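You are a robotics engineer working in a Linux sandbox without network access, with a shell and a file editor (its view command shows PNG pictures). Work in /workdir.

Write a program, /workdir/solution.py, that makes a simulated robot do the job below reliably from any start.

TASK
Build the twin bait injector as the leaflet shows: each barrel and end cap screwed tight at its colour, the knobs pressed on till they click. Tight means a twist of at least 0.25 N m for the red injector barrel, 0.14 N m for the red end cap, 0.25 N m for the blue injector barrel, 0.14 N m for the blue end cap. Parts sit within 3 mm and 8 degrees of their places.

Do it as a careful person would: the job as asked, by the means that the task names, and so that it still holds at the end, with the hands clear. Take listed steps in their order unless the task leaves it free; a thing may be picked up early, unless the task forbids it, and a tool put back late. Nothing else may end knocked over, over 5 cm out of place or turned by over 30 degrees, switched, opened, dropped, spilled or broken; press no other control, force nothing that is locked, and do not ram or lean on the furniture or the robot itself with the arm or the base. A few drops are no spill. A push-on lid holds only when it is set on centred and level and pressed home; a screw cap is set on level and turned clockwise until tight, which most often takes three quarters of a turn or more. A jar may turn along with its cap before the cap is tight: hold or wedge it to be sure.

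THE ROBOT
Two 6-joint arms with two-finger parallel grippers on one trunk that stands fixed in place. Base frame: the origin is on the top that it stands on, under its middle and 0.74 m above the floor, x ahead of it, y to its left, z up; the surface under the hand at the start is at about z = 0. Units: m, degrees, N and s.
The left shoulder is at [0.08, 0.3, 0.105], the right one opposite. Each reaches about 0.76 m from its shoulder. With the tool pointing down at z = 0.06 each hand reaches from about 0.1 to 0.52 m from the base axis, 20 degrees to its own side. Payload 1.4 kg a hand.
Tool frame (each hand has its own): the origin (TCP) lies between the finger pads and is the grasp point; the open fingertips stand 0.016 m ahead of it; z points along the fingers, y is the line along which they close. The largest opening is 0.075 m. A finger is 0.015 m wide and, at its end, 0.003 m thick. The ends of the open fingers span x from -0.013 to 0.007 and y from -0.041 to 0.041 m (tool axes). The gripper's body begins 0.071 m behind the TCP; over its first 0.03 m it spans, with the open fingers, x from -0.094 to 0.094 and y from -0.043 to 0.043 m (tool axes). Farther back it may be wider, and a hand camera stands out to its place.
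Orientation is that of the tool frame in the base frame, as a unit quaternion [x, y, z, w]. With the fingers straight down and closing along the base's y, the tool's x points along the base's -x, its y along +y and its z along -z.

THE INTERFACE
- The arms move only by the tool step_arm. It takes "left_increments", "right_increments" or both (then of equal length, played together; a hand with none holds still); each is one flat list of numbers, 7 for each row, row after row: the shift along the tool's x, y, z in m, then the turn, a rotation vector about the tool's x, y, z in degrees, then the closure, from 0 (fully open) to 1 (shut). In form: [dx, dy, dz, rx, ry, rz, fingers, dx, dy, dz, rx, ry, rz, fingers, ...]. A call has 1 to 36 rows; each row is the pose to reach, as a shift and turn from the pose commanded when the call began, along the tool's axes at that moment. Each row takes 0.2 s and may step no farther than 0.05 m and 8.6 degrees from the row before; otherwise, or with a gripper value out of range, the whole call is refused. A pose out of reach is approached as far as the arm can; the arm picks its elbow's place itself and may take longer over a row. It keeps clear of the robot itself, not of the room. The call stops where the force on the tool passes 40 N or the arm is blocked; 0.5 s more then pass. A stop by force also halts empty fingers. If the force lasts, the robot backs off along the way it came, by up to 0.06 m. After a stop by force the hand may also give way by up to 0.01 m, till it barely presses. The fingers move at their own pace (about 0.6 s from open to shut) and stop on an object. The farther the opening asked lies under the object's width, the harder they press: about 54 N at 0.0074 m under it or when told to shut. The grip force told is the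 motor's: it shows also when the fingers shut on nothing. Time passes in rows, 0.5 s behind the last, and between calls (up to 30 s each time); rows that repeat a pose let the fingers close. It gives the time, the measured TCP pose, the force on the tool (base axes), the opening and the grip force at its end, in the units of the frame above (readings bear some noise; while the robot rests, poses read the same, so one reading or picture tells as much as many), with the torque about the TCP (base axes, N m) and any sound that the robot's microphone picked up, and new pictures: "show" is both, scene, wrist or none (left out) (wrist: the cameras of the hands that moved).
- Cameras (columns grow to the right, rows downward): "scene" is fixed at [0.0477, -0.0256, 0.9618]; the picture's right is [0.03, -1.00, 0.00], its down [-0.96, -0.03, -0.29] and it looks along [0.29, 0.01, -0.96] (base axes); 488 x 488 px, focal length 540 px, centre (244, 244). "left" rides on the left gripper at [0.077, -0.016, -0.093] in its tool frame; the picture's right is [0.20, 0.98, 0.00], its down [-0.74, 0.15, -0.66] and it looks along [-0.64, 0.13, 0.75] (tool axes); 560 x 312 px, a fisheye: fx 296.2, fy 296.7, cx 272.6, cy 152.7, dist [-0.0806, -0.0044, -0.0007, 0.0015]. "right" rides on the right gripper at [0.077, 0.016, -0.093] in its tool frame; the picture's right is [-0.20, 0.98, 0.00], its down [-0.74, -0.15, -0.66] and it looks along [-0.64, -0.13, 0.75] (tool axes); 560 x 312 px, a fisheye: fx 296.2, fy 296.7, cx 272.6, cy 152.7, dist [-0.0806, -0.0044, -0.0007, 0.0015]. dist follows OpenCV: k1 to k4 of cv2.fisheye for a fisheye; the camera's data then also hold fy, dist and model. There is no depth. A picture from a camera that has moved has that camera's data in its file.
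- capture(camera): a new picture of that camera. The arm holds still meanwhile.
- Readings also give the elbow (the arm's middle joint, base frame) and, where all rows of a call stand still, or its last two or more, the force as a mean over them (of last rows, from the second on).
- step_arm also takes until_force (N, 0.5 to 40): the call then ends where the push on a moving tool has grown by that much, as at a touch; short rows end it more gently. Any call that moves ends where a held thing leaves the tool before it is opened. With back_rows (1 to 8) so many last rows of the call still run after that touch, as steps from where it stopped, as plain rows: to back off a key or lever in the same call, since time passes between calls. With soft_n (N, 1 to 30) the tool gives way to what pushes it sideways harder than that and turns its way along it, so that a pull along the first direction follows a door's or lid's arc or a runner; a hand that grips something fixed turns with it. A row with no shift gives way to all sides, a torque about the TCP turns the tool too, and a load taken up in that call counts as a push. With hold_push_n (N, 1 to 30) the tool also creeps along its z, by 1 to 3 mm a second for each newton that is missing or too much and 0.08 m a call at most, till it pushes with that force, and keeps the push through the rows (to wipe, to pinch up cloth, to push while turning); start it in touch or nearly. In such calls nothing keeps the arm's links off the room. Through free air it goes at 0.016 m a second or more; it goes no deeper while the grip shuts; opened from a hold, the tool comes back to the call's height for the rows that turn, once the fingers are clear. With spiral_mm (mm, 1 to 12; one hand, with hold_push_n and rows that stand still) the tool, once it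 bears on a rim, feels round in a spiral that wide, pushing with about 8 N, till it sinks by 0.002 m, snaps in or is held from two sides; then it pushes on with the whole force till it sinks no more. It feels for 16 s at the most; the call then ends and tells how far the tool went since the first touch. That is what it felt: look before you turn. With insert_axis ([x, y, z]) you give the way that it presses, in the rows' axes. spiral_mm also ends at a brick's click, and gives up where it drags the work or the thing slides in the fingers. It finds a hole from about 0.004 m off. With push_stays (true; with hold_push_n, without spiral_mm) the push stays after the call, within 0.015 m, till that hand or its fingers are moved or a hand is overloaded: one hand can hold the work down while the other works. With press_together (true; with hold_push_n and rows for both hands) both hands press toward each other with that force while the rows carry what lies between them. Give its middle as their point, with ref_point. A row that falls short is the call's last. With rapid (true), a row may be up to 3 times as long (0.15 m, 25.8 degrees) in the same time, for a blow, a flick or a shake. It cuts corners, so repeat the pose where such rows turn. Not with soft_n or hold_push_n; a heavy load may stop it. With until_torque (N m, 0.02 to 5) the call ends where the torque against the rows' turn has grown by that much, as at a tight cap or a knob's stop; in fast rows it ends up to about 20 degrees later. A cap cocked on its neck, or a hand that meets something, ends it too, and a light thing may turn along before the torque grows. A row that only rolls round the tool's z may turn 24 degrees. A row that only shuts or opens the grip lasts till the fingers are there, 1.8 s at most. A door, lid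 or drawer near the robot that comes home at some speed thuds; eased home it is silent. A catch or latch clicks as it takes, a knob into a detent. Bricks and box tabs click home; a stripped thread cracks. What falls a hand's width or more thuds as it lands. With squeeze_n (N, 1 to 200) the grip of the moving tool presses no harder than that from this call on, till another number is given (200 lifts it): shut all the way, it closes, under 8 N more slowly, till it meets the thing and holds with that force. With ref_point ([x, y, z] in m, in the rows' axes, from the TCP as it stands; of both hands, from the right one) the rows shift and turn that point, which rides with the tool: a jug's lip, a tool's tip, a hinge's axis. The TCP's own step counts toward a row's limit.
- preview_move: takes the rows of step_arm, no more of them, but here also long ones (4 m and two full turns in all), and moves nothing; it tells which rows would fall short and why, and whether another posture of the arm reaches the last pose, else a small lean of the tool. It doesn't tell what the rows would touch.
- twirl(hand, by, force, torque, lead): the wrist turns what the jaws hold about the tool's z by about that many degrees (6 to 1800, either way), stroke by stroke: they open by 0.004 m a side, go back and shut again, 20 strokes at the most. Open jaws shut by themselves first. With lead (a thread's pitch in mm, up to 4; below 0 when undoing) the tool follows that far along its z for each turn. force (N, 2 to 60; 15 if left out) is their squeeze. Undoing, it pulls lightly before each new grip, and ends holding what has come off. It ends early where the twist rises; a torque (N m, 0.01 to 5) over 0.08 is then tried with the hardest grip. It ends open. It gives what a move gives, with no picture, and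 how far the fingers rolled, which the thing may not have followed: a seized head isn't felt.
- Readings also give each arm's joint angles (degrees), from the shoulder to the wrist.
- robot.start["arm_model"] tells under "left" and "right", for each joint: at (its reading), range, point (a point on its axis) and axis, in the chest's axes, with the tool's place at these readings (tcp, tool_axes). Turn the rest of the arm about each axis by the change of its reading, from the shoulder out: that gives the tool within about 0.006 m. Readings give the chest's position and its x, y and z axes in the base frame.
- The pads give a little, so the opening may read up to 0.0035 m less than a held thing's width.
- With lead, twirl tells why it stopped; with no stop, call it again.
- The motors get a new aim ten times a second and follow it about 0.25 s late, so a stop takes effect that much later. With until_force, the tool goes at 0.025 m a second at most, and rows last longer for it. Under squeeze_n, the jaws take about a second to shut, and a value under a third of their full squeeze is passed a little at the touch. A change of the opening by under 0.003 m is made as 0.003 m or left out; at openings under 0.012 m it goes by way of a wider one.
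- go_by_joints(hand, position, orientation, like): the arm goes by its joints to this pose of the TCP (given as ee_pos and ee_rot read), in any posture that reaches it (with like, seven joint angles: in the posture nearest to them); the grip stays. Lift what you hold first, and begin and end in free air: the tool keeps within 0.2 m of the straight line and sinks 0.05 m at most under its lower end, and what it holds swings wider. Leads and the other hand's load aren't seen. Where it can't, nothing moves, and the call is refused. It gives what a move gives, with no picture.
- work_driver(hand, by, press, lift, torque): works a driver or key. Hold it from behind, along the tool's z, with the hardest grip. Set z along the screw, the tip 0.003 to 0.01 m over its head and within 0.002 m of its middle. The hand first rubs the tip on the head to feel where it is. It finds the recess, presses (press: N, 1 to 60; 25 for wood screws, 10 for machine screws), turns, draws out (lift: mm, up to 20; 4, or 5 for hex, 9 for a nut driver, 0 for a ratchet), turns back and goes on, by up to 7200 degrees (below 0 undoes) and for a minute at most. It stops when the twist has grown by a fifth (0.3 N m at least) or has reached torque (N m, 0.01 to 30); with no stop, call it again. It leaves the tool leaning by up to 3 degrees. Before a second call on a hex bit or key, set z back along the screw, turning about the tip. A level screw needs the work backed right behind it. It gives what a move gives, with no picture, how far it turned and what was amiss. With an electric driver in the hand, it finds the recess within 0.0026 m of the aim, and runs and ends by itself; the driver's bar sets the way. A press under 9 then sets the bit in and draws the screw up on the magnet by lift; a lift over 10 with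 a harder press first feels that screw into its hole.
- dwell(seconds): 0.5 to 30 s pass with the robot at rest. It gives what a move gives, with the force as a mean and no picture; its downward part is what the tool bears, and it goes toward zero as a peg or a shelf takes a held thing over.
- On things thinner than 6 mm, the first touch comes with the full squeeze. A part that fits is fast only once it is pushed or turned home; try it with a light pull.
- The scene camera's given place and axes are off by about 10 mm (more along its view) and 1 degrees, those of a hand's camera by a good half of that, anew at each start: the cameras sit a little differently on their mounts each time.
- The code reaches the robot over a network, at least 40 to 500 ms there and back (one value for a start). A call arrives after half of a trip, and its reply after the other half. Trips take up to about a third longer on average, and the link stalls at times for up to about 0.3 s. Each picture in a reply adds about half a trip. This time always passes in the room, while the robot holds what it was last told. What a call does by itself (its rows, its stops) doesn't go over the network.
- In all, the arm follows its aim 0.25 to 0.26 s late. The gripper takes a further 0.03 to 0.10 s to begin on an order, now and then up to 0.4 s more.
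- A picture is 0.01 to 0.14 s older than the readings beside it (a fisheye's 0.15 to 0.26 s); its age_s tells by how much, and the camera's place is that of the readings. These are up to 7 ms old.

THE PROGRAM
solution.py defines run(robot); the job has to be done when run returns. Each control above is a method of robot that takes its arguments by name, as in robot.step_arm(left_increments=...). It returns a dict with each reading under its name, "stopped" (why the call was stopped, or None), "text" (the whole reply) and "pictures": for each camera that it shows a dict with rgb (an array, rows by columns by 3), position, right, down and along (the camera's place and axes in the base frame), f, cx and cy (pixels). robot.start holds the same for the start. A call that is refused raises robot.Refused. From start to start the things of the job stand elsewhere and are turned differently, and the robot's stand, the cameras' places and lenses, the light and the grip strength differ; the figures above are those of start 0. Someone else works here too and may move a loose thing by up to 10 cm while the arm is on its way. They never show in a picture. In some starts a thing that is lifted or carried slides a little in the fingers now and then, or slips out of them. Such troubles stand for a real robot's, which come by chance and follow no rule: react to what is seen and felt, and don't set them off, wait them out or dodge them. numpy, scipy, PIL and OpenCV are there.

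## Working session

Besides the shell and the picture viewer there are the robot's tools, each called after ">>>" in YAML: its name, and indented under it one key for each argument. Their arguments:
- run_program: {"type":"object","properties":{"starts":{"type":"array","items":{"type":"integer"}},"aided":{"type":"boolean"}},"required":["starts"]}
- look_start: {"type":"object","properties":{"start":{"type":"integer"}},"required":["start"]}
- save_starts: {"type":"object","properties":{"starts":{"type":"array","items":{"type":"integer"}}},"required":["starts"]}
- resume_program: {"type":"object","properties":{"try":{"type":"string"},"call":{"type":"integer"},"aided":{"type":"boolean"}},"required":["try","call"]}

Start 0 reads:
time: 0.0
left_ee_pos: [0.3974, 0.2939, 0.118]
left_ee_rot: [-0.002, 1.0, -0.006, -0.001]
left_force: [-1.2, 0.1, 0.1]
left_ft_torque: [-0.01, 0.01, 0.02]
left_gripper_width: 0.075
left_grasp_force: 0.0
left_joint angles: [0.6, 24.7, 0.0, 76.0, 79.4, 89.3, 0.8]
left_elbow: [0.1901, 0.2989, 0.3449]
right_ee_pos: [0.3977, -0.2943, 0.1255]
right_ee_rot: [0.002, 1.0, 0.005, -0.005]
right_force: [0.0, 0.4, 0.7]
right_ft_torque: [-0.02, 0.01, -0.01]
right_gripper_width: 0.075
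right_grasp_force: 0.0
right_joint angles: [0.6, 25.3, 0.0, 73.5, 81.7, 89.4, 0.7]
right_elbow: [0.193, -0.2992, 0.3439]
chest position: [0.0001, 0.0, 0.105]
chest axes: [[1.0, 0.0, 0.0], [0.0, 1.0, 0.0], [0.0, 0.0, 1.0]]
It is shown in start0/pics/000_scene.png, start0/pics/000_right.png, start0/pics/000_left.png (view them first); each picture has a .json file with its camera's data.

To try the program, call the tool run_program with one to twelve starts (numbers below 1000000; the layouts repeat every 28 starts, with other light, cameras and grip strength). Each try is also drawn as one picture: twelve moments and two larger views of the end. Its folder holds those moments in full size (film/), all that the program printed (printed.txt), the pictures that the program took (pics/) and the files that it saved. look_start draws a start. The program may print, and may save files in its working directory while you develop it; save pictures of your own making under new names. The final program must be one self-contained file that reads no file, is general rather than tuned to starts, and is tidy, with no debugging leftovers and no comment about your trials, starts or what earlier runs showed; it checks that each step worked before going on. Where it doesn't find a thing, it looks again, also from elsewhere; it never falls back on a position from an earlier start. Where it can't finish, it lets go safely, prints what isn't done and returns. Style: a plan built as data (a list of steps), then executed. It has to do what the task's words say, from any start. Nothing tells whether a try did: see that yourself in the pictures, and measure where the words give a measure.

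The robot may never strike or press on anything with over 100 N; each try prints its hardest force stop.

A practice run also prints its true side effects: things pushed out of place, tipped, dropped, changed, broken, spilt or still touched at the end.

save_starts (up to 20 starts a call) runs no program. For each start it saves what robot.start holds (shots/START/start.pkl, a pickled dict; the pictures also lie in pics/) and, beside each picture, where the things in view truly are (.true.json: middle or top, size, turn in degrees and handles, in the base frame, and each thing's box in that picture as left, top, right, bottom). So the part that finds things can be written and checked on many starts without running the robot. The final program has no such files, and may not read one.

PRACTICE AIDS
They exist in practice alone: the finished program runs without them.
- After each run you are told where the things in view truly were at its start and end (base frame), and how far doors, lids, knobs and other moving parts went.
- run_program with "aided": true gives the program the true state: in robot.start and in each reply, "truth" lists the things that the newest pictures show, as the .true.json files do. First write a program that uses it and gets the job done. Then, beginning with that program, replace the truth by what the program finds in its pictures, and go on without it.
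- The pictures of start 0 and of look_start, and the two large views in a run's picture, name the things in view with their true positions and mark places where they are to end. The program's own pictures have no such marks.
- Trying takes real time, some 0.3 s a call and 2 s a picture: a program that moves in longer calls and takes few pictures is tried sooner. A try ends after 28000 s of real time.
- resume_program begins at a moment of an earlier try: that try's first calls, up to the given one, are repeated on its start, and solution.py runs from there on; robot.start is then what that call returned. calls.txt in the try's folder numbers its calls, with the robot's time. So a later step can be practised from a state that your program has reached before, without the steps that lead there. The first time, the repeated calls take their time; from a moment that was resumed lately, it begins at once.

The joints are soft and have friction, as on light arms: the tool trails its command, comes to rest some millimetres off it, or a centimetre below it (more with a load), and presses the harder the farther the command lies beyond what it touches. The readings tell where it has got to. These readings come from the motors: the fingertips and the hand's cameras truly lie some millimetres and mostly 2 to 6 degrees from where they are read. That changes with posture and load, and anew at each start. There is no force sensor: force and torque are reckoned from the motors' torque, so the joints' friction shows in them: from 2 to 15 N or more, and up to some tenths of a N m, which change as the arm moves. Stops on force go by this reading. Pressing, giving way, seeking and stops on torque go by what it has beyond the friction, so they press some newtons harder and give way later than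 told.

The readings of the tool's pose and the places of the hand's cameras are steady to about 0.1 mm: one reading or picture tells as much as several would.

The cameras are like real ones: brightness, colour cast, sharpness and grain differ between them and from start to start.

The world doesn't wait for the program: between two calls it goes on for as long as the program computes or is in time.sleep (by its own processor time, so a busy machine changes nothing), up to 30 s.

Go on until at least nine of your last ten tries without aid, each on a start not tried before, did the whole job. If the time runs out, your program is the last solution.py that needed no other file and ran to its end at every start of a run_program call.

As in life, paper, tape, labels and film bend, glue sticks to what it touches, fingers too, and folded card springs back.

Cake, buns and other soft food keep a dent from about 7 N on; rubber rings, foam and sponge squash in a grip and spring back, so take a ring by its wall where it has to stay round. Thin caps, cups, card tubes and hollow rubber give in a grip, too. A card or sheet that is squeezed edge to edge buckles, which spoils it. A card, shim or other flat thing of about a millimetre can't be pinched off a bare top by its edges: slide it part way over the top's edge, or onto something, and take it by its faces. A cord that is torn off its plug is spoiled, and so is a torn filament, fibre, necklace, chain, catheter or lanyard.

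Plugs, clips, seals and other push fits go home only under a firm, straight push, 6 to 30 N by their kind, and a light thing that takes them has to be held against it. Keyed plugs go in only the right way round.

```bash
cd /workdir; ls -laR . | head -50; cat start0/pics/*.json; nproc; python3 -V
```

```text
.:
total 16
drwxr-xr-x  4 agent agent 4096 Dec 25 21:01 .
drwxr-xr-x 22 root  root  4096 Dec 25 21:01 ..
drwxr-xr-x  2 agent agent 4096 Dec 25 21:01 pics
drwxr-xr-x  3 agent agent 4096 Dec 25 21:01 start0

./pics:
total 8
drwxr-xr-x 2 agent agent 4096 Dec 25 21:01 .
drwxr-xr-x 4 agent agent 4096 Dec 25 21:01 ..

./start0:
total 12
drwxr-xr-x 3 agent agent 4096 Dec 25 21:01 .
drwxr-xr-x 4 agent agent 4096 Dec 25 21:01 ..
drwxr-xr-x 2 agent agent 4096 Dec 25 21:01 pics

./start0/pics:
total 884
drwxr-xr-x 2 agent agent   4096 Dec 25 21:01 .
drwxr-xr-x 3 agent agent   4096 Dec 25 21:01 ..
-rw-r--r-- 1 agent agent    277 Jan  1  1970 000_left.json
-rw-r--r-- 1 agent agent 253362 Jan  1  1970 000_left.png
-rw-r--r-- 1 agent agent    277 Jan  1  1970 000_right.json
-rw-r--r-- 1 agent agent 250317 Jan  1  1970 000_right.png
-rw-r--r-- 1 agent agent    198 Jan  1  1970 000_scene.json
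-rw-r--r-- 1 agent agent 375890 Jan  1  1970 000_scene.png
{"position": [0.3204, 0.2789, 0.2125], "right": [-0.2058, 0.9785, -0.0108], "down": [0.7395, 0.1628, 0.6531], "along": [0.6408, 0.1264, -0.7572], "f": 296.2, "cx": 272.6, "cy": 152.7, "fy": 296.7, "dist": [-0.0806, -0.0044, -0.0007, 0.0015], "model": "fisheye", "age_s": 0.198}{"position": [0.3212, -0.2794, 0.2202], "right": [0.2056, 0.9786, 0.008], "down": [0.7452, -0.1619, 0.6469], "along": [0.6344, -0.1271, -0.7625], "f": 296.2, "cx": 272.6, "cy": 152.7, "fy": 296.7, "dist": [-0.0806, -0.0044, -0.0007, 0.0015], "model": "fisheye", "age_s": 0.176}{"position": [0.0477, -0.0256, 0.9618], "right": [0.0324, -0.9995, 0.0], "down": [-0.9562, -0.031, -0.2909], "along": [0.2908, 0.0094, -0.9567], "f": 539.5, "cx": 244.0, "cy": 244.0, "age_s": 0.047}2
Python 3.13.15
```

View /workdir/start0/pics/000_scene.png

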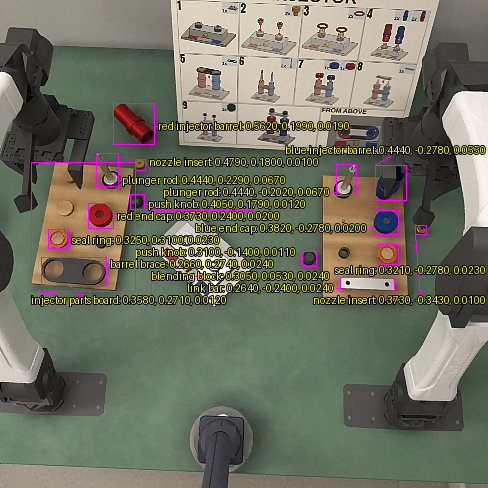

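View /workdir/start0/pics/000_right.png

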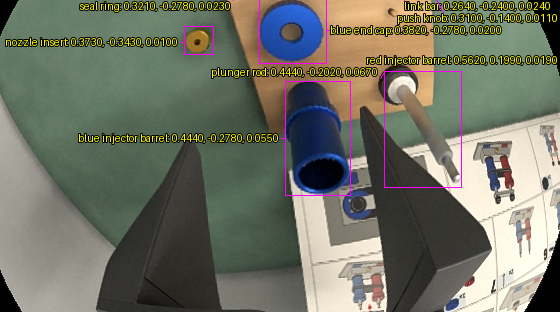

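View /workdir/start0/pics/000_left.png

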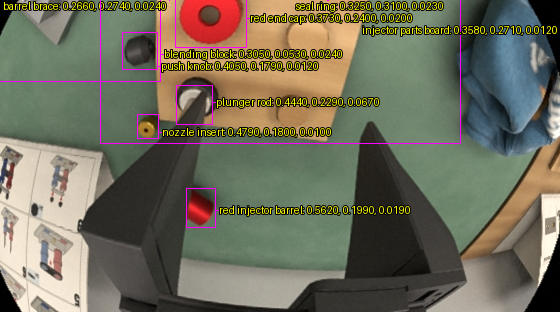

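>>> save_starts:
  starts: [0,1,2,3,4,5,6,7,8,9,10,11,12,13,14,15,16,17,18,19]

```text
shots/0: start.pkl, pics/000_scene.true.json, pics/000_right.true.json, pics/000_left.true.json
shots/1: start.pkl, pics/000_scene.true.json, pics/000_right.true.json, pics/000_left.true.json
shots/2: start.pkl, pics/000_scene.true.json, pics/000_right.true.json, pics/000_left.true.json
shots/3: start.pkl, pics/000_scene.true.json, pics/000_right.true.json, pics/000_left.true.json
shots/4: start.pkl, pics/000_scene.true.json, pics/000_right.true.json, pics/000_left.true.json
shots/5: start.pkl, pics/000_scene.true.json, pics/000_right.true.json, pics/000_left.true.json
shots/6: start.pkl, pics/000_scene.true.json, pics/000_right.true.json, pics/000_left.true.json
shots/7: start.pkl, pics/000_scene.true.json, pics/000_right.true.json, pics/000_left.true.json
shots/8: start.pkl, pics/000_scene.true.json, pics/000_right.true.json, pics/000_left.true.json
shots/9: start.pkl, pics/000_scene.true.json, pics/000_right.true.json, pics/000_left.true.json
shots/10: start.pkl, pics/000_scene.true.json, pics/000_right.true.json, pics/000_left.true.json
shots/11: start.pkl, pics/000_scene.true.json, pics/000_right.true.json, pics/000_left.true.json
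shots/12: start.pkl, pics/000_scene.true.json, pics/000_right.true.json, pics/000_left.true.json
shots/13: start.pkl, pics/000_scene.true.json, pics/000_right.true.json, pics/000_left.true.json
shots/14: start.pkl, pics/000_scene.true.json, pics/000_right.true.json, pics/000_left.true.json
shots/15: start.pkl, pics/000_scene.true.json, pics/000_right.true.json, pics/000_left.true.json
shots/16: start.pkl, pics/000_scene.true.json, pics/000_right.true.json, pics/000_left.true.json
shots/17: start.pkl, pics/000_scene.true.json, pics/000_right.true.json, pics/000_left.true.json
shots/18: start.pkl, pics/000_scene.true.json, pics/000_right.true.json, pics/000_left.true.json
shots/19: start.pkl, pics/000_scene.true.json, pics/000_right.true.json, pics/000_left.true.json
```

>>> save_starts:
  starts: [20,21,22,23,24,25,26,27]

```text
shots/20: start.pkl, pics/000_scene.true.json, pics/000_right.true.json, pics/000_left.true.json
shots/21: start.pkl, pics/000_scene.true.json, pics/000_right.true.json, pics/000_left.true.json
shots/22: start.pkl, pics/000_scene.true.json, pics/000_right.true.json, pics/000_left.true.json
shots/23: start.pkl, pics/000_scene.true.json, pics/000_right.true.json, pics/000_left.true.json
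shots/24: start.pkl, pics/000_scene.true.json, pics/000_right.true.json, pics/000_left.true.json
shots/25: start.pkl, pics/000_scene.true.json, pics/000_right.true.json, pics/000_left.true.json
shots/26: start.pkl, pics/000_scene.true.json, pics/000_right.true.json, pics/000_left.true.json
start 27: the simulator could not run this start; take another
```

```bash
cd /workdir; ls -R shots/0; cat shots/0/pics/000_scene.true.json; python3 -c "
import pickle
d=pickle.load(open('shots/0/start.pkl','rb'))
for k,v in d.items():
    if k!='pictures': print(k,':',v)
for k,v in d['pictures'].items():
    print(k,{a:(b if a!='rgb' else b.shape) for a,b in v.items()})
"; pip list 2>/dev/null; free -g
```

```text
shots/0:
pics
start.pkl

shots/0/pics:
000_left.json
000_left.png
000_left.true.json
000_right.json
000_right.png
000_right.true.json
000_scene.json
000_scene.png
000_scene.true.json
{"time_s": 0.0, "things": [{"name": "blending block", "centre": [0.305, 0.053, 0.024], "size": [0.16, 0.1, 0.048], "yaw": -131.0, "tilt": 0, "foot_top_z": [0.0, 0.048], "box": [151, 210, 253, 307]}, {"name": "nozzle insert", "centre": [0.479, 0.18, 0.01], "size": [0.018, 0.018, 0.019], "yaw": 84.0, "tilt": 0, "foot_top_z": [0.0, 0.019], "box": [135, 159, 145, 170]}, {"name": "seal ring", "centre": [0.325, 0.31, 0.023], "size": [0.036, 0.036, 0.004], "yaw": -92.0, "tilt": 0, "foot_top_z": [0.021, 0.025], "box": [48, 229, 68, 248]}, {"name": "plunger rod", "centre": [0.444, 0.229, 0.067], "size": [0.025, 0.025, 0.11], "yaw": -92.0, "tilt": 0, "foot_top_z": [0.012, 0.122], "box": [96, 153, 118, 186]}, {"name": "barrel brace", "centre": [0.266, 0.274, 0.024], "size": [0.112, 0.044, 0.008], "yaw": -92.0, "tilt": 0, "foot_top_z": [0.02, 0.028], "box": [41, 257, 106, 285]}, {"name": "nozzle insert",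 "centre": [0.373, -0.343, 0.01], "size": [0.018, 0.018, 0.019], "yaw": -113.0, "tilt": 0, "foot_top_z": [0.0, 0.019], "box": [415, 225, 426, 234]}, {"name": "seal ring", "centre": [0.321, -0.278, 0.023], "size": [0.036, 0.036, 0.004], "yaw": -90.0, "tilt": 0, "foot_top_z": [0.021, 0.025], "box": [377, 244, 398, 264]}, {"name": "plunger rod", "centre": [0.444, -0.202, 0.067], "size": [0.025, 0.025, 0.11], "yaw": -90.0, "tilt": 0, "foot_top_z": [0.012, 0.122], "box": [336, 164, 356, 195]}, {"name": "link bar", "centre": [0.264, -0.24, 0.024], "size": [0.092, 0.02, 0.008], "yaw": -90.0, "tilt": 0, "foot_top_z": [0.02, 0.028], "box": [340, 277, 394, 291]}, {"name": "red injector barrel", "centre": [0.562, 0.199, 0.019], "size": [0.039, 0.039, 0.085], "yaw": -35.0, "tilt": 94, "foot_top_z": [-0.009, 0.048], "box": [113, 103, 154, 144]}, {"name": "red end cap", "centre": [0.373, 0.24, 0.02], "size": [0.042, 0.042, 0.016], "yaw": -90.0, "tilt": 0, "foot_top_z": [0.012, 0.028], "box": [88, 203, 113, 228]}, {"name": "push knob", "centre": [0.405, 0.179, 0.012], "size": [0.024, 0.024, 0.021], "yaw": 174.0, "tilt": 81, "foot_top_z": [-0.005, 0.029], "box": [130, 194, 144, 209]}, {"name": "blue injector barrel", "centre": [0.444, -0.278, 0.055], "size": [0.039, 0.039, 0.085], "yaw": -90.0, "tilt": 0, "foot_top_z": [0.012, 0.097], "box": [375, 165, 406, 200]}, {"name": "blue end cap", "centre": [0.382, -0.278, 0.02], "size": [0.042, 0.042, 0.016], "yaw": -90.0, "tilt": 0, "foot_top_z": [0.012, 0.028], "box": [373, 210, 398, 234]}, {"name": "push knob", "centre": [0.31, -0.14, 0.011], "size": [0.024, 0.024, 0.021], "yaw": -26.0, "tilt": 0, "foot_top_z": [0.0, 0.021], "box": [302, 251, 316, 266]}, {"name": "injector parts board", "centre": [0.358, 0.271, 0.012], "size": [0.15, 0.235,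 0.024], "yaw": -92.0, "tilt": 0, "foot_top_z": [0.0, 0.024], "box": [31, 162, 135, 291]}]}stopped : None
text : time: 0.0
left_ee_pos: [0.3974, 0.2939, 0.118]
left_ee_rot: [-0.002, 1.0, -0.006, -0.001]
left_force: [-1.2, 0.1, 0.1]
left_ft_torque: [-0.01, 0.01, 0.02]
left_gripper_width: 0.075
left_grasp_force: 0.0
left_joint angles: [0.6, 24.7, 0.0, 76.0, 79.4, 89.3, 0.8]
left_elbow: [0.1901, 0.2989, 0.3449]
right_ee_pos: [0.3977, -0.2943, 0.1255]
right_ee_rot: [0.002, 1.0, 0.005, -0.005]
right_force: [0.0, 0.4, 0.7]
right_ft_torque: [-0.02, 0.01, -0.01]
right_gripper_width: 0.075
right_grasp_force: 0.0
right_joint angles: [0.6, 25.3, 0.0, 73.5, 81.7, 89.4, 0.7]
right_elbow: [0.193, -0.2992, 0.3439]
chest position: [0.0001, 0.0, 0.105]
chest axes: [[1.0, 0.0, 0.0], [0.0, 1.0, 0.0], [0.0, 0.0, 1.0]]
time : 0.0
left_ee_pos : [0.3974, 0.2939, 0.118]
left_ee_rot : [-0.002, 1.0, -0.006, -0.001]
left_force : [-1.2, 0.1, 0.1]
left_ft_torque : [-0.01, 0.01, 0.02]
left_gripper_width : 0.075
left_grasp_force : 0.0
left_joint angles : [0.6, 24.7, 0.0, 76.0, 79.4, 89.3, 0.8]
left_elbow : [0.1901, 0.2989, 0.3449]
right_ee_pos : [0.3977, -0.2943, 0.1255]
right_ee_rot : [0.002, 1.0, 0.005, -0.005]
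right_force : [0.0, 0.4, 0.7]
right_ft_torque : [-0.02, 0.01, -0.01]
right_gripper_width : 0.075
right_grasp_force : 0.0
right_joint angles : [0.6, 25.3, 0.0, 73.5, 81.7, 89.4, 0.7]
right_elbow : [0.193, -0.2992, 0.3439]
chest position : [0.0001, 0.0, 0.105]
chest axes : [[1.0, 0.0, 0.0], [0.0, 1.0, 0.0], [0.0, 0.0, 1.0]]
arm_model : {'left': {'at': [0.6, 24.68, 0.0, 76.04, 79.41, 89.35, 0.77], 'range': [[-148.0, 173.0], [-88.0, 118.0], [0.0, 0.0], [2.0, 175.0], [-88.0, 88.0], [2.0, 178.0], [-118.0, 118.0]], 'point': [[0.06, 0.3, -0.0409], [0.08, 0.2998, 0.0], [0.08, 0.2998, 0.0], [0.1902, 0.2986, 0.2399], [0.4421, 0.296, 0.2533], [0.4814, 0.2956, 0.1792], [0.4418, 0.2956, 0.144]], 'axis': [[0.0, 0.0, -1.0], [0.0104, 0.9999, 0.0], [0.0, 0.0, 0.0], [0.0104, 0.9999, 0.0], [0.0104, 0.9999, 0.0], [0.9999, -0.0104, -0.0024], [0.0026, 0.0114, 0.9999]], 'slides': [False, False, False, False, False, False, False], 'tcp': [0.3975, 0.294, 0.0131], 'tool_axes': [[-1.0, -0.0029, 0.0026], [-0.003, 0.9999, -0.0114], [-0.0026, -0.0114, -0.9999]]}, 'right': {'at': [0.58, 25.34, 0.0, 73.55, 81.73, 89.4, 0.73], 'range': [[-148.0, 173.0], [-88.0, 118.0], [0.0, 0.0], [2.0, 175.0], [-88.0, 88.0], [2.0, 178.0], [-118.0, 118.0]], 'point': [[0.06, -0.3, -0.0409], [0.08, -0.2998, 0.0], [0.08, -0.2998, 0.0], [0.193, -0.2986, 0.2386], [0.4443, -0.2961, 0.2601], [0.483, -0.2957, 0.1856], [0.4431, -0.2958, 0.1508]], 'axis': [[0.0, 0.0, 1.0], [-0.0101, 1.0, 0.0], [0.0, 0.0, 0.0], [-0.0101, 1.0, 0.0], [-0.0101, 1.0, 0.0], [-0.9999, -0.0101, 0.0109], [-0.011, 0.0104, -0.9999]], 'slides': [False, False, False, False, False, False, False], 'tcp': [0.3977, -0.2943, 0.0203], 'tool_axes': [[-0.9999, 0.0027, 0.011], [0.0028, 0.9999, 0.0104], [-0.011, 0.0104, -0.9999]]}}
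scene {'position': array([ 0.0477, -0.0256,  0.9618]), 'right': array([ 0.0324, -0.9995,  0.    ]), 'down': array([-0.9562, -0.031 , -0.2909]), 'along': array([ 0.2908,  0.0094, -0.9567]), 'f': 539.5, 'cx': 244.0, 'cy': 244.0, 'age_s': 0.047, 'rgb': (488, 488, 3)}
right {'position': array([ 0.3212, -0.2794,  0.2202]), 'right': array([0.2056, 0.9786, 0.008 ]), 'down': array([ 0.7452, -0.1619,  0.6469]), 'along': array([ 0.6344, -0.1271, -0.7625]), 'f': 296.2, 'cx': 272.6, 'cy': 152.7, 'fy': 296.7, 'dist': array([-0.0806, -0.0044, -0.0007,  0.0015]), 'model': 'fisheye', 'age_s': 0.176, 'rgb': (312, 560, 3)}
left {'position': array([0.3204, 0.2789, 0.2125]), 'right': array([-0.2058,  0.9785, -0.0108]), 'down': array([0.7395, 0.1628, 0.6531]), 'along': array([ 0.6408,  0.1264, -0.7572]), 'f': 296.2, 'cx': 272.6, 'cy': 152.7, 'fy': 296.7, 'dist': array([-0.0806, -0.0044, -0.0007,  0.0015]), 'model': 'fisheye', 'age_s': 0.198, 'rgb': (312, 560, 3)}
               total        used        free      shared  buff/cache   available
Mem:               3           0           3           0           0           3
Swap:              0           0           0
```

```bash
cd /workdir; mkdir -p v; python3 -c "
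from PIL import Image
im=Image.open('shots/0/pics/000_scene.png'); im.resize((1464,1464),Image.LANCZOS).save('v/a.png')
"
```

```text
(no output)
```

View /workdir/v/a.png

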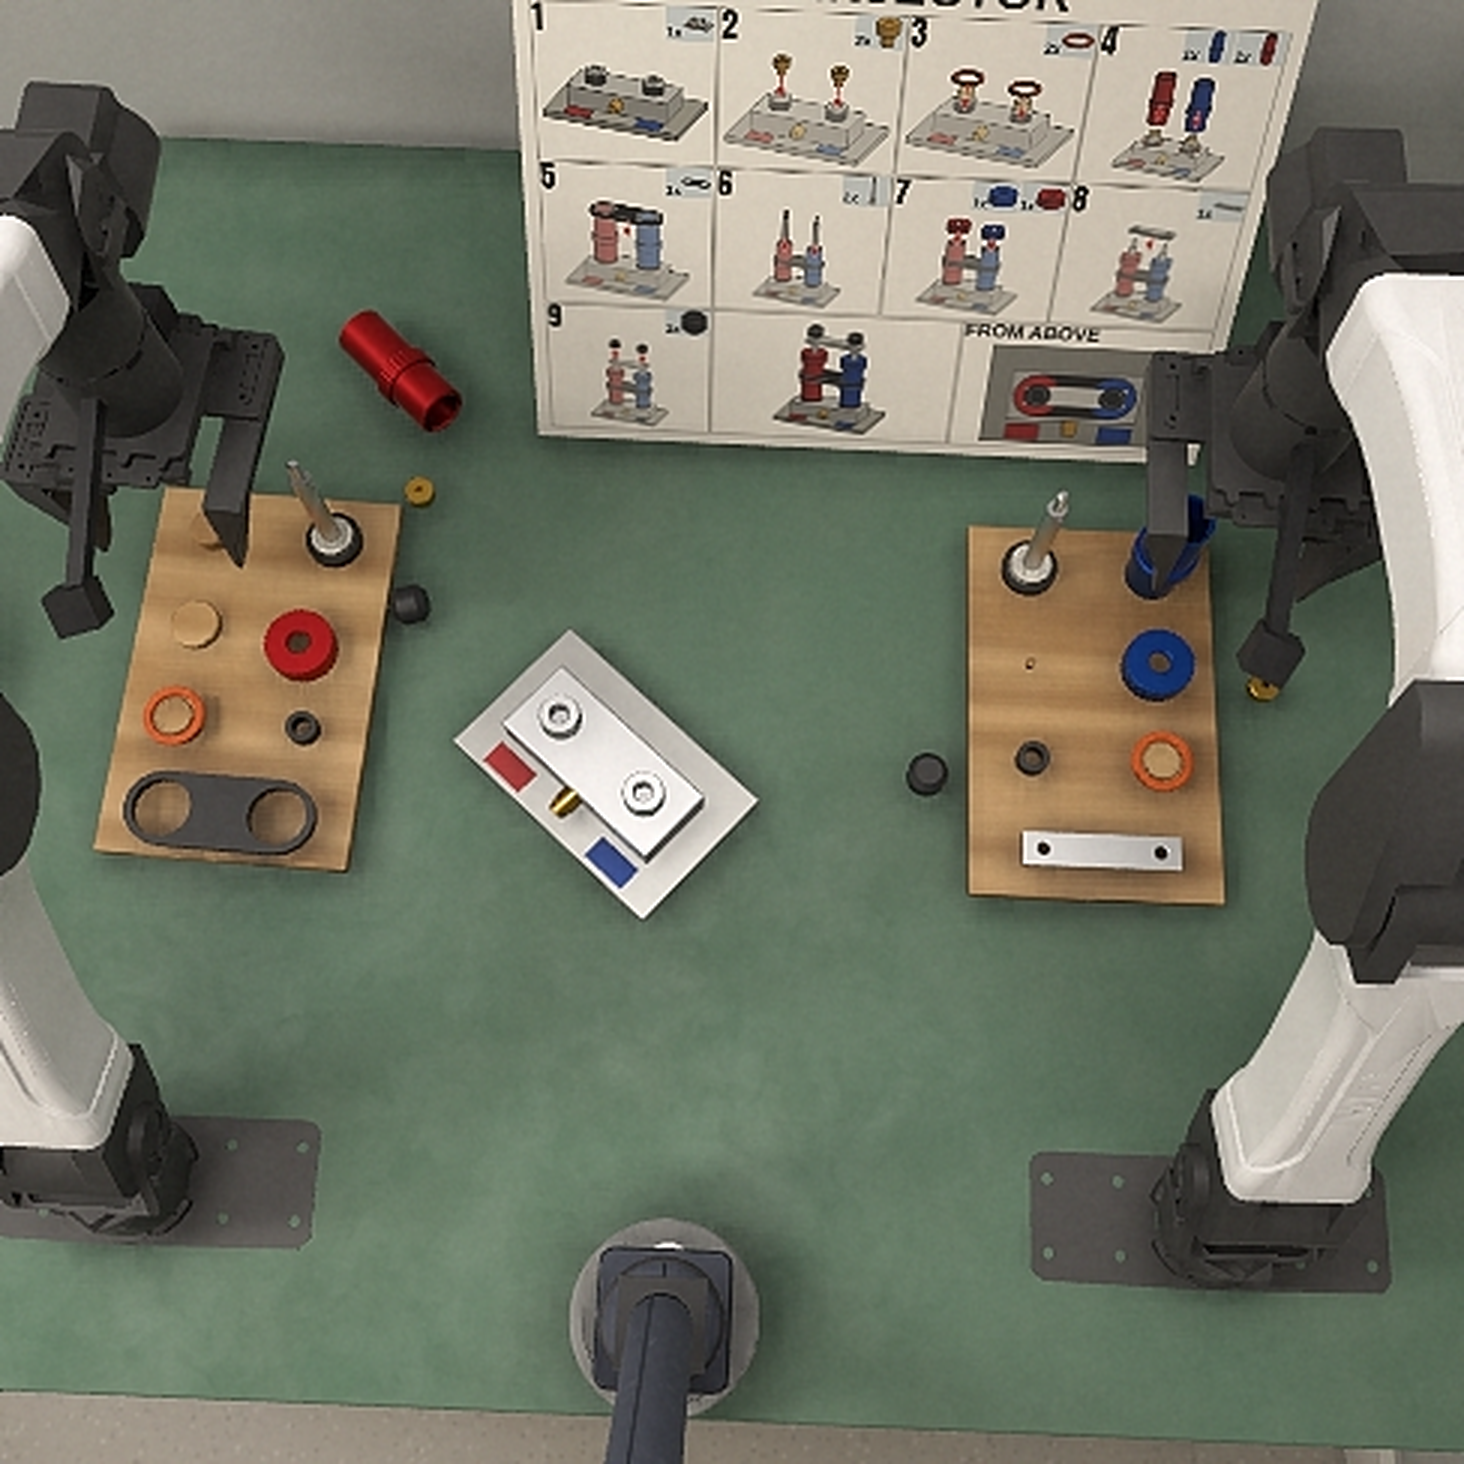

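```bash
cd /workdir; python3 -c "
from PIL import Image, ImageDraw
for k in range(3):
    M=Image.new('RGB',(3*650,3*480))
    for i in range(9):
        s=k*9+i
        im=Image.open(f'shots/{s}/pics/000_scene.png').crop((0,0,488,360)).resize((650,480),Image.LANCZOS)
        ImageDraw.Draw(im).text((5,5),str(s),fill='yellow',font_size=24)
        M.paste(im,((i%3)*650,(i//3)*480))
    M.save(f'v/m{k}.png')
"
python3 - <<'E'
import json
for s in range(27):
    print('--',s)
    T={}
    for c in ['scene','left','right']:
        for t in json.load(open(f'/workdir/shots/{s}/pics/000_{c}.true.json'))['things']:
            T[(t['name'],tuple(t['centre']))]=t
    print('; '.join(f"{t['name'].replace('injector ','')} {t['centre']} y{t['yaw']:.0f} t{t['tilt']}" for k,t in sorted(T.items()) if any(n in t['name'] for n in ['block','nozzle','knob','barrel','board']) and 'brace' not in t['name']), len(T))
E
```

```text
-- 0
blending block [0.305, 0.053, 0.024] y-131 t0; blue barrel [0.444, -0.278, 0.055] y-90 t0; parts board [0.358, 0.271, 0.012] y-92 t0; nozzle insert [0.373, -0.343, 0.01] y-113 t0; nozzle insert [0.479, 0.18, 0.01] y84 t0; push knob [0.31, -0.14, 0.011] y-26 t0; push knob [0.405, 0.179, 0.012] y174 t81; red barrel [0.562, 0.199, 0.019] y-35 t94 16
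-- 1
blending block [0.33, 0.043, 0.024] y-82 t0; blue barrel [0.42, -0.34, 0.019] y-103 t94; parts board [0.356, 0.33, 0.012] y-90 t0; nozzle insert [0.234, -0.094, 0.01] y145 t0; nozzle insert [0.24, 0.418, 0.01] y76 t0; push knob [0.351, -0.148, 0.023] y4 t0; push knob [0.428, 0.23, 0.011] y169 t0; red barrel [0.528, 0.374, 0.019] y-13 t94 16
-- 2
blending block [0.319, -0.122, 0.024] y10 t0; blue barrel [0.361, -0.409, 0.055] y-84 t0; nozzle insert [0.358, 0.115, 0.022] y-108 t0; nozzle insert [0.419, -0.281, 0.01] y161 t180; push knob [0.307, -0.377, 0.023] y-165 t0; push knob [0.356, 0.04, 0.012] y179 t90; red barrel [0.402, 0.164, 0.055] y-90 t0 16
-- 3
blending block [0.407, 0.041, 0.024] y-171 t0; blue barrel [0.436, -0.328, 0.019] y-100 t94; parts board [0.347, -0.224, 0.012] y-77 t0; nozzle insert [0.25, 0.194, 0.01] y-20 t180; nozzle insert [0.516, -0.22, 0.01] y118 t180; push knob [0.249, 0.312, 0.023] y124 t0; push knob [0.345, -0.212, 0.023] y-110 t0; red barrel [0.498, 0.235, 0.019] y149 t94 16
-- 4
blending block [0.336, -0.161, 0.024] y-97 t0; blue barrel [0.46, -0.442, 0.055] y-80 t0; nozzle insert [0.321, -0.286, 0.01] y-151 t0; nozzle insert [0.352, 0.136, 0.022] y-166 t0; push knob [0.369, -0.393, 0.023] y55 t0; push knob [0.4, 0.14, 0.023] y-169 t0; red barrel [0.424, 0.254, 0.019] y49 t94 16
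-- 5
blending block [0.39, 0.124, 0.024] y-84 t0; blue barrel [0.403, -0.208, 0.055] y-97 t0; parts board [0.34, 0.325, 0.012] y-87 t0; nozzle insert [0.348, -0.183, 0.022] y177 t0; nozzle insert [0.401, 0.348, 0.021] y122 t90; push knob [0.293, 0.19, 0.012] y122 t90; push knob [0.347, -0.044, 0.011] y-76 t180; red barrel [0.411, 0.43, 0.023] y42 t80 16
-- 6
blending block [0.405, 0.052, 0.024] y142 t0; blue barrel [0.412, -0.293, 0.031] y165 t94; parts board [0.359, 0.331, 0.012] y-85 t0; nozzle insert [0.227, -0.094, 0.01] y87 t0; nozzle insert [0.334, 0.314, 0.022] y174 t0; push knob [0.385, 0.211, 0.011] y-96 t180; push knob [0.423, -0.086, 0.011] y34 t0; red barrel [0.501, 0.499, 0.019] y-101 t94 16
-- 7
blending block [0.375, -0.001, 0.024] y-172 t0; blue barrel [0.401, -0.311, 0.055] y-94 t0; parts board [0.365, 0.223, 0.012] y-93 t0; nozzle insert [0.334, -0.392, 0.01] y-157 t0; nozzle insert [0.334, 0.216, 0.022] y136 t0; push knob [0.313, -0.174, 0.012] y16 t81; push knob [0.393, 0.148, 0.023] y-105 t0; red barrel [0.455, 0.327, 0.023] y29 t80 16
-- 8
blending block [0.368, 0.07, 0.024] y-19 t0; blue barrel [0.397, -0.297, 0.019] y-125 t94; parts board [0.351, 0.313, 0.012] y-92 t0; nozzle insert [0.342, 0.268, 0.022] y-40 t0; nozzle insert [0.35, -0.07, 0.01] y152 t180; push knob [0.34, 0.226, 0.011] y-155 t0; push knob [0.375, -0.089, 0.011] y89 t0; red barrel [0.441, 0.348, 0.055] y-92 t0 16
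-- 9
blending block [0.416, -0.012, 0.024] y91 t0; blue barrel [0.606, -0.424, 0.019] y-17 t94; parts board [0.381, -0.276, 0.012] y-92 t0; nozzle insert [0.372, 0.325, 0.01] y-131 t0; nozzle insert [0.384, -0.264, 0.022] y57 t0; push knob [0.343, 0.135, 0.011] y-104 t0; push knob [0.361, -0.185, 0.011] y-102 t0; red barrel [0.597, 0.292, 0.019] y174 t94 16
-- 10
blending block [0.387, 0.015, 0.024] y149 t0; blue barrel [0.418, -0.498, 0.019] y-99 t94; parts board [0.383, 0.278, 0.012] y-94 t0; nozzle insert [0.244, 0.126, 0.01] y132 t0; nozzle insert [0.274, -0.232, 0.022] y-13 t0; push knob [0.392, -0.187, 0.011] y-75 t0; push knob [0.415, 0.188, 0.011] y116 t0; red barrel [0.474, 0.31, 0.055] y-94 t0 16
-- 11
blending block [0.294, 0.01, 0.024] y-134 t0; blue barrel [0.469, -0.308, 0.055] y-96 t0; parts board [0.365, 0.249, 0.012] y-83 t0; nozzle insert [0.306, -0.382, 0.01] y121 t0; nozzle insert [0.461, 0.17, 0.01] y137 t0; push knob [0.363, 0.132, 0.011] y-5 t0; push knob [0.408, -0.19, 0.023] y82 t0; red barrel [0.572, 0.316, 0.019] y-166 t94 16
-- 12
blending block [0.29, 0.018, 0.024] y92 t0; blue barrel [0.455, -0.327, 0.055] y-97 t0; parts board [0.373, -0.278, 0.012] y-97 t0; nozzle insert [0.256, 0.137, 0.008] y-164 t68; nozzle insert [0.393, -0.42, 0.008] y-174 t68; push knob [0.338, -0.2, 0.023] y142 t0; push knob [0.355, 0.168, 0.023] y146 t0; red barrel [0.449, 0.3, 0.031] y-138 t92 16
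-- 13
blending block [0.286, -0.114, 0.024] y160 t0; blue barrel [0.427, -0.424, 0.055] y-90 t0; nozzle insert [0.365, -0.02, 0.008] y-180 t67; nozzle insert [0.41, -0.492, 0.01] y-115 t0; push knob [0.314, -0.006, 0.012] y-12 t90; push knob [0.4, -0.272, 0.011] y-4 t180; red barrel [0.463, 0.133, 0.055] y-104 t0 16
-- 14
blending block [0.367, -0.057, 0.024] y-148 t0; blue barrel [0.402, -0.475, 0.055] y-94 t0; nozzle insert [0.252, -0.291, 0.01] y30 t0; nozzle insert [0.394, 0.225, 0.01] y-31 t0; push knob [0.303, -0.289, 0.011] y-155 t0; push knob [0.404, 0.11, 0.023] y47 t0; red barrel [0.455, 0.273, 0.019] y107 t94 16
-- 15
blending block [0.387, -0.193, 0.024] y90 t0; blue barrel [0.551, -0.398, 0.019] y-164 t94; nozzle insert [0.358, 0.121, 0.022] y-53 t0; nozzle insert [0.365, -0.298, 0.008] y-157 t68; push knob [0.363, -0.374, 0.023] y-82 t0; push knob [0.399, 0.033, 0.011] y29 t0; red barrel [0.457, 0.173, 0.055] y-91 t0 16
-- 16
blending block [0.372, -0.013, 0.024] y-176 t0; blue barrel [0.478, -0.349, 0.03] y-124 t110; parts board [0.383, -0.259, 0.012] y-98 t0; nozzle insert [0.324, 0.237, 0.022] y-45 t0; nozzle insert [0.367, -0.383, 0.01] y-40 t0; push knob [0.291, 0.126, 0.011] y102 t0; push knob [0.425, -0.144, 0.011] y-114 t180; red barrel [0.449, 0.279, 0.055] y-91 t0 16
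-- 17
blending block [0.383, -0.102, 0.024] y38 t0; blue barrel [0.404, -0.462, 0.019] y-138 t94; parts board [0.346, -0.344, 0.012] y-90 t0; nozzle insert [0.294, -0.251, 0.01] y-104 t0; nozzle insert [0.314, 0.052, 0.008] y-177 t68; push knob [0.353, -0.305, 0.023] y-150 t0; push knob [0.366, 0.072, 0.012] y-14 t90; red barrel [0.46, 0.187, 0.055] y-104 t0 16
-- 18
blending block [0.28, -0.079, 0.024] y138 t0; blue barrel [0.336, -0.39, 0.02] y-160 t96; parts board [0.329, -0.272, 0.012] y-96 t0; nozzle insert [0.234, 0.331, 0.01] y-5 t0; nozzle insert [0.308, -0.213, 0.022] y122 t0; push knob [0.303, 0.199, 0.023] y-142 t0; push knob [0.359, -0.237, 0.023] y-96 t0; red barrel [0.486, 0.182, 0.019] y126 t94 16
-- 19
blending block [0.355, 0.07, 0.024] y-33 t0; blue barrel [0.383, -0.42, 0.019] y-98 t94; parts board [0.363, 0.316, 0.012] y-78 t0; nozzle insert [0.27, 0.386, 0.01] y48 t0; nozzle insert [0.338, -0.052, 0.01] y125 t180; push knob [0.317, -0.159, 0.023] y-117 t0; push knob [0.358, 0.249, 0.023] y-112 t0; red barrel [0.452, 0.429, 0.019] y-23 t94 16
-- 20
blending block [0.312, -0.047, 0.024] y14 t0; blue barrel [0.366, -0.328, 0.055] y-81 t0; parts board [0.356, 0.23, 0.012] y-90 t0; nozzle insert [0.247, -0.294, 0.02] y18 t68; nozzle insert [0.392, 0.128, 0.01] y-74 t0; push knob [0.272, -0.236, 0.023] y38 t0; push knob [0.382, 0.192, 0.023] y-90 t0; red barrel [0.47, 0.334, 0.019] y44 t94 16
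-- 21
blending block [0.299, -0.081, 0.024] y99 t0; blue barrel [0.424, -0.419, 0.019] y-98 t94; parts board [0.299, 0.218, 0.012] y-65 t0; parts board [0.326, -0.306, 0.012] y-92 t0; nozzle insert [0.273, -0.193, 0.01] y-95 t0; nozzle insert [0.283, 0.169, 0.023] y-65 t0; push knob [0.34, 0.172, 0.023] y22 t0; push knob [0.356, -0.235, 0.023] y-132 t0; red barrel [0.497, 0.297, 0.019] y177 t94 16
-- 22
blending block [0.424, 0.038, 0.024] y111 t0; blue barrel [0.423, -0.237, 0.031] y-152 t94; parts board [0.356, 0.28, 0.012] y-90 t0; nozzle insert [0.461, -0.14, 0.01] y92 t0; nozzle insert [0.466, 0.372, 0.01] y-56 t0; push knob [0.318, 0.181, 0.011] y106 t0; push knob [0.323, -0.178, 0.023] y-170 t0; red barrel [0.544, 0.253, 0.019] y140 t94 16
-- 23
blending block [0.31, -0.066, 0.024] y162 t0; blue barrel [0.444, -0.377, 0.019] y-160 t94; parts board [0.306, 0.18, 0.012] y-90 t0; nozzle insert [0.271, 0.142, 0.023] y-90 t0; nozzle insert [0.3, -0.431, 0.022] y139 t0; push knob [0.194, -0.294, 0.012] y158 t81; push knob [0.378, 0.081, 0.011] y-119 t0; red barrel [0.518, 0.204, 0.019] y166 t94 16
-- 24
blending block [0.288, 0.044, 0.024] y-152 t0; blue barrel [0.38, -0.304, 0.031] y-167 t96; parts board [0.309, 0.263, 0.012] y-90 t0; nozzle insert [0.24, 0.371, 0.01] y-84 t0; nozzle insert [0.31, -0.145, 0.01] y46 t0; push knob [0.249, -0.124, 0.012] y174 t90; push knob [0.342, 0.266, 0.023] y98 t0; red barrel [0.397, 0.301, 0.055] y-90 t0 16
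-- 25
blending block [0.301, 0.021, 0.024] y134 t0; blue barrel [0.442, -0.194, 0.019] y9 t94; parts board [0.306, 0.28, 0.012] y-90 t0; nozzle insert [0.196, 0.18, 0.01] y-154 t0; nozzle insert [0.201, -0.178, 0.008] y-157 t67; push knob [0.271, -0.133, 0.012] y-41 t51; push knob [0.327, 0.171, 0.011] y88 t180; red barrel [0.44, 0.37, 0.019] y36 t94 16
-- 26
blending block [0.364, 0.013, 0.024] y-27 t0; blue barrel [0.397, -0.284, 0.019] y-178 t94; parts board [0.354, 0.339, 0.012] y-91 t0; nozzle insert [0.317, -0.29, 0.01] y145 t0; nozzle insert [0.374, 0.428, 0.01] y-118 t0; push knob [0.313, 0.232, 0.011] y92 t180; push knob [0.379, -0.116, 0.023] y2 t0; red barrel [0.471, 0.412, 0.03] y102 t110 16
```

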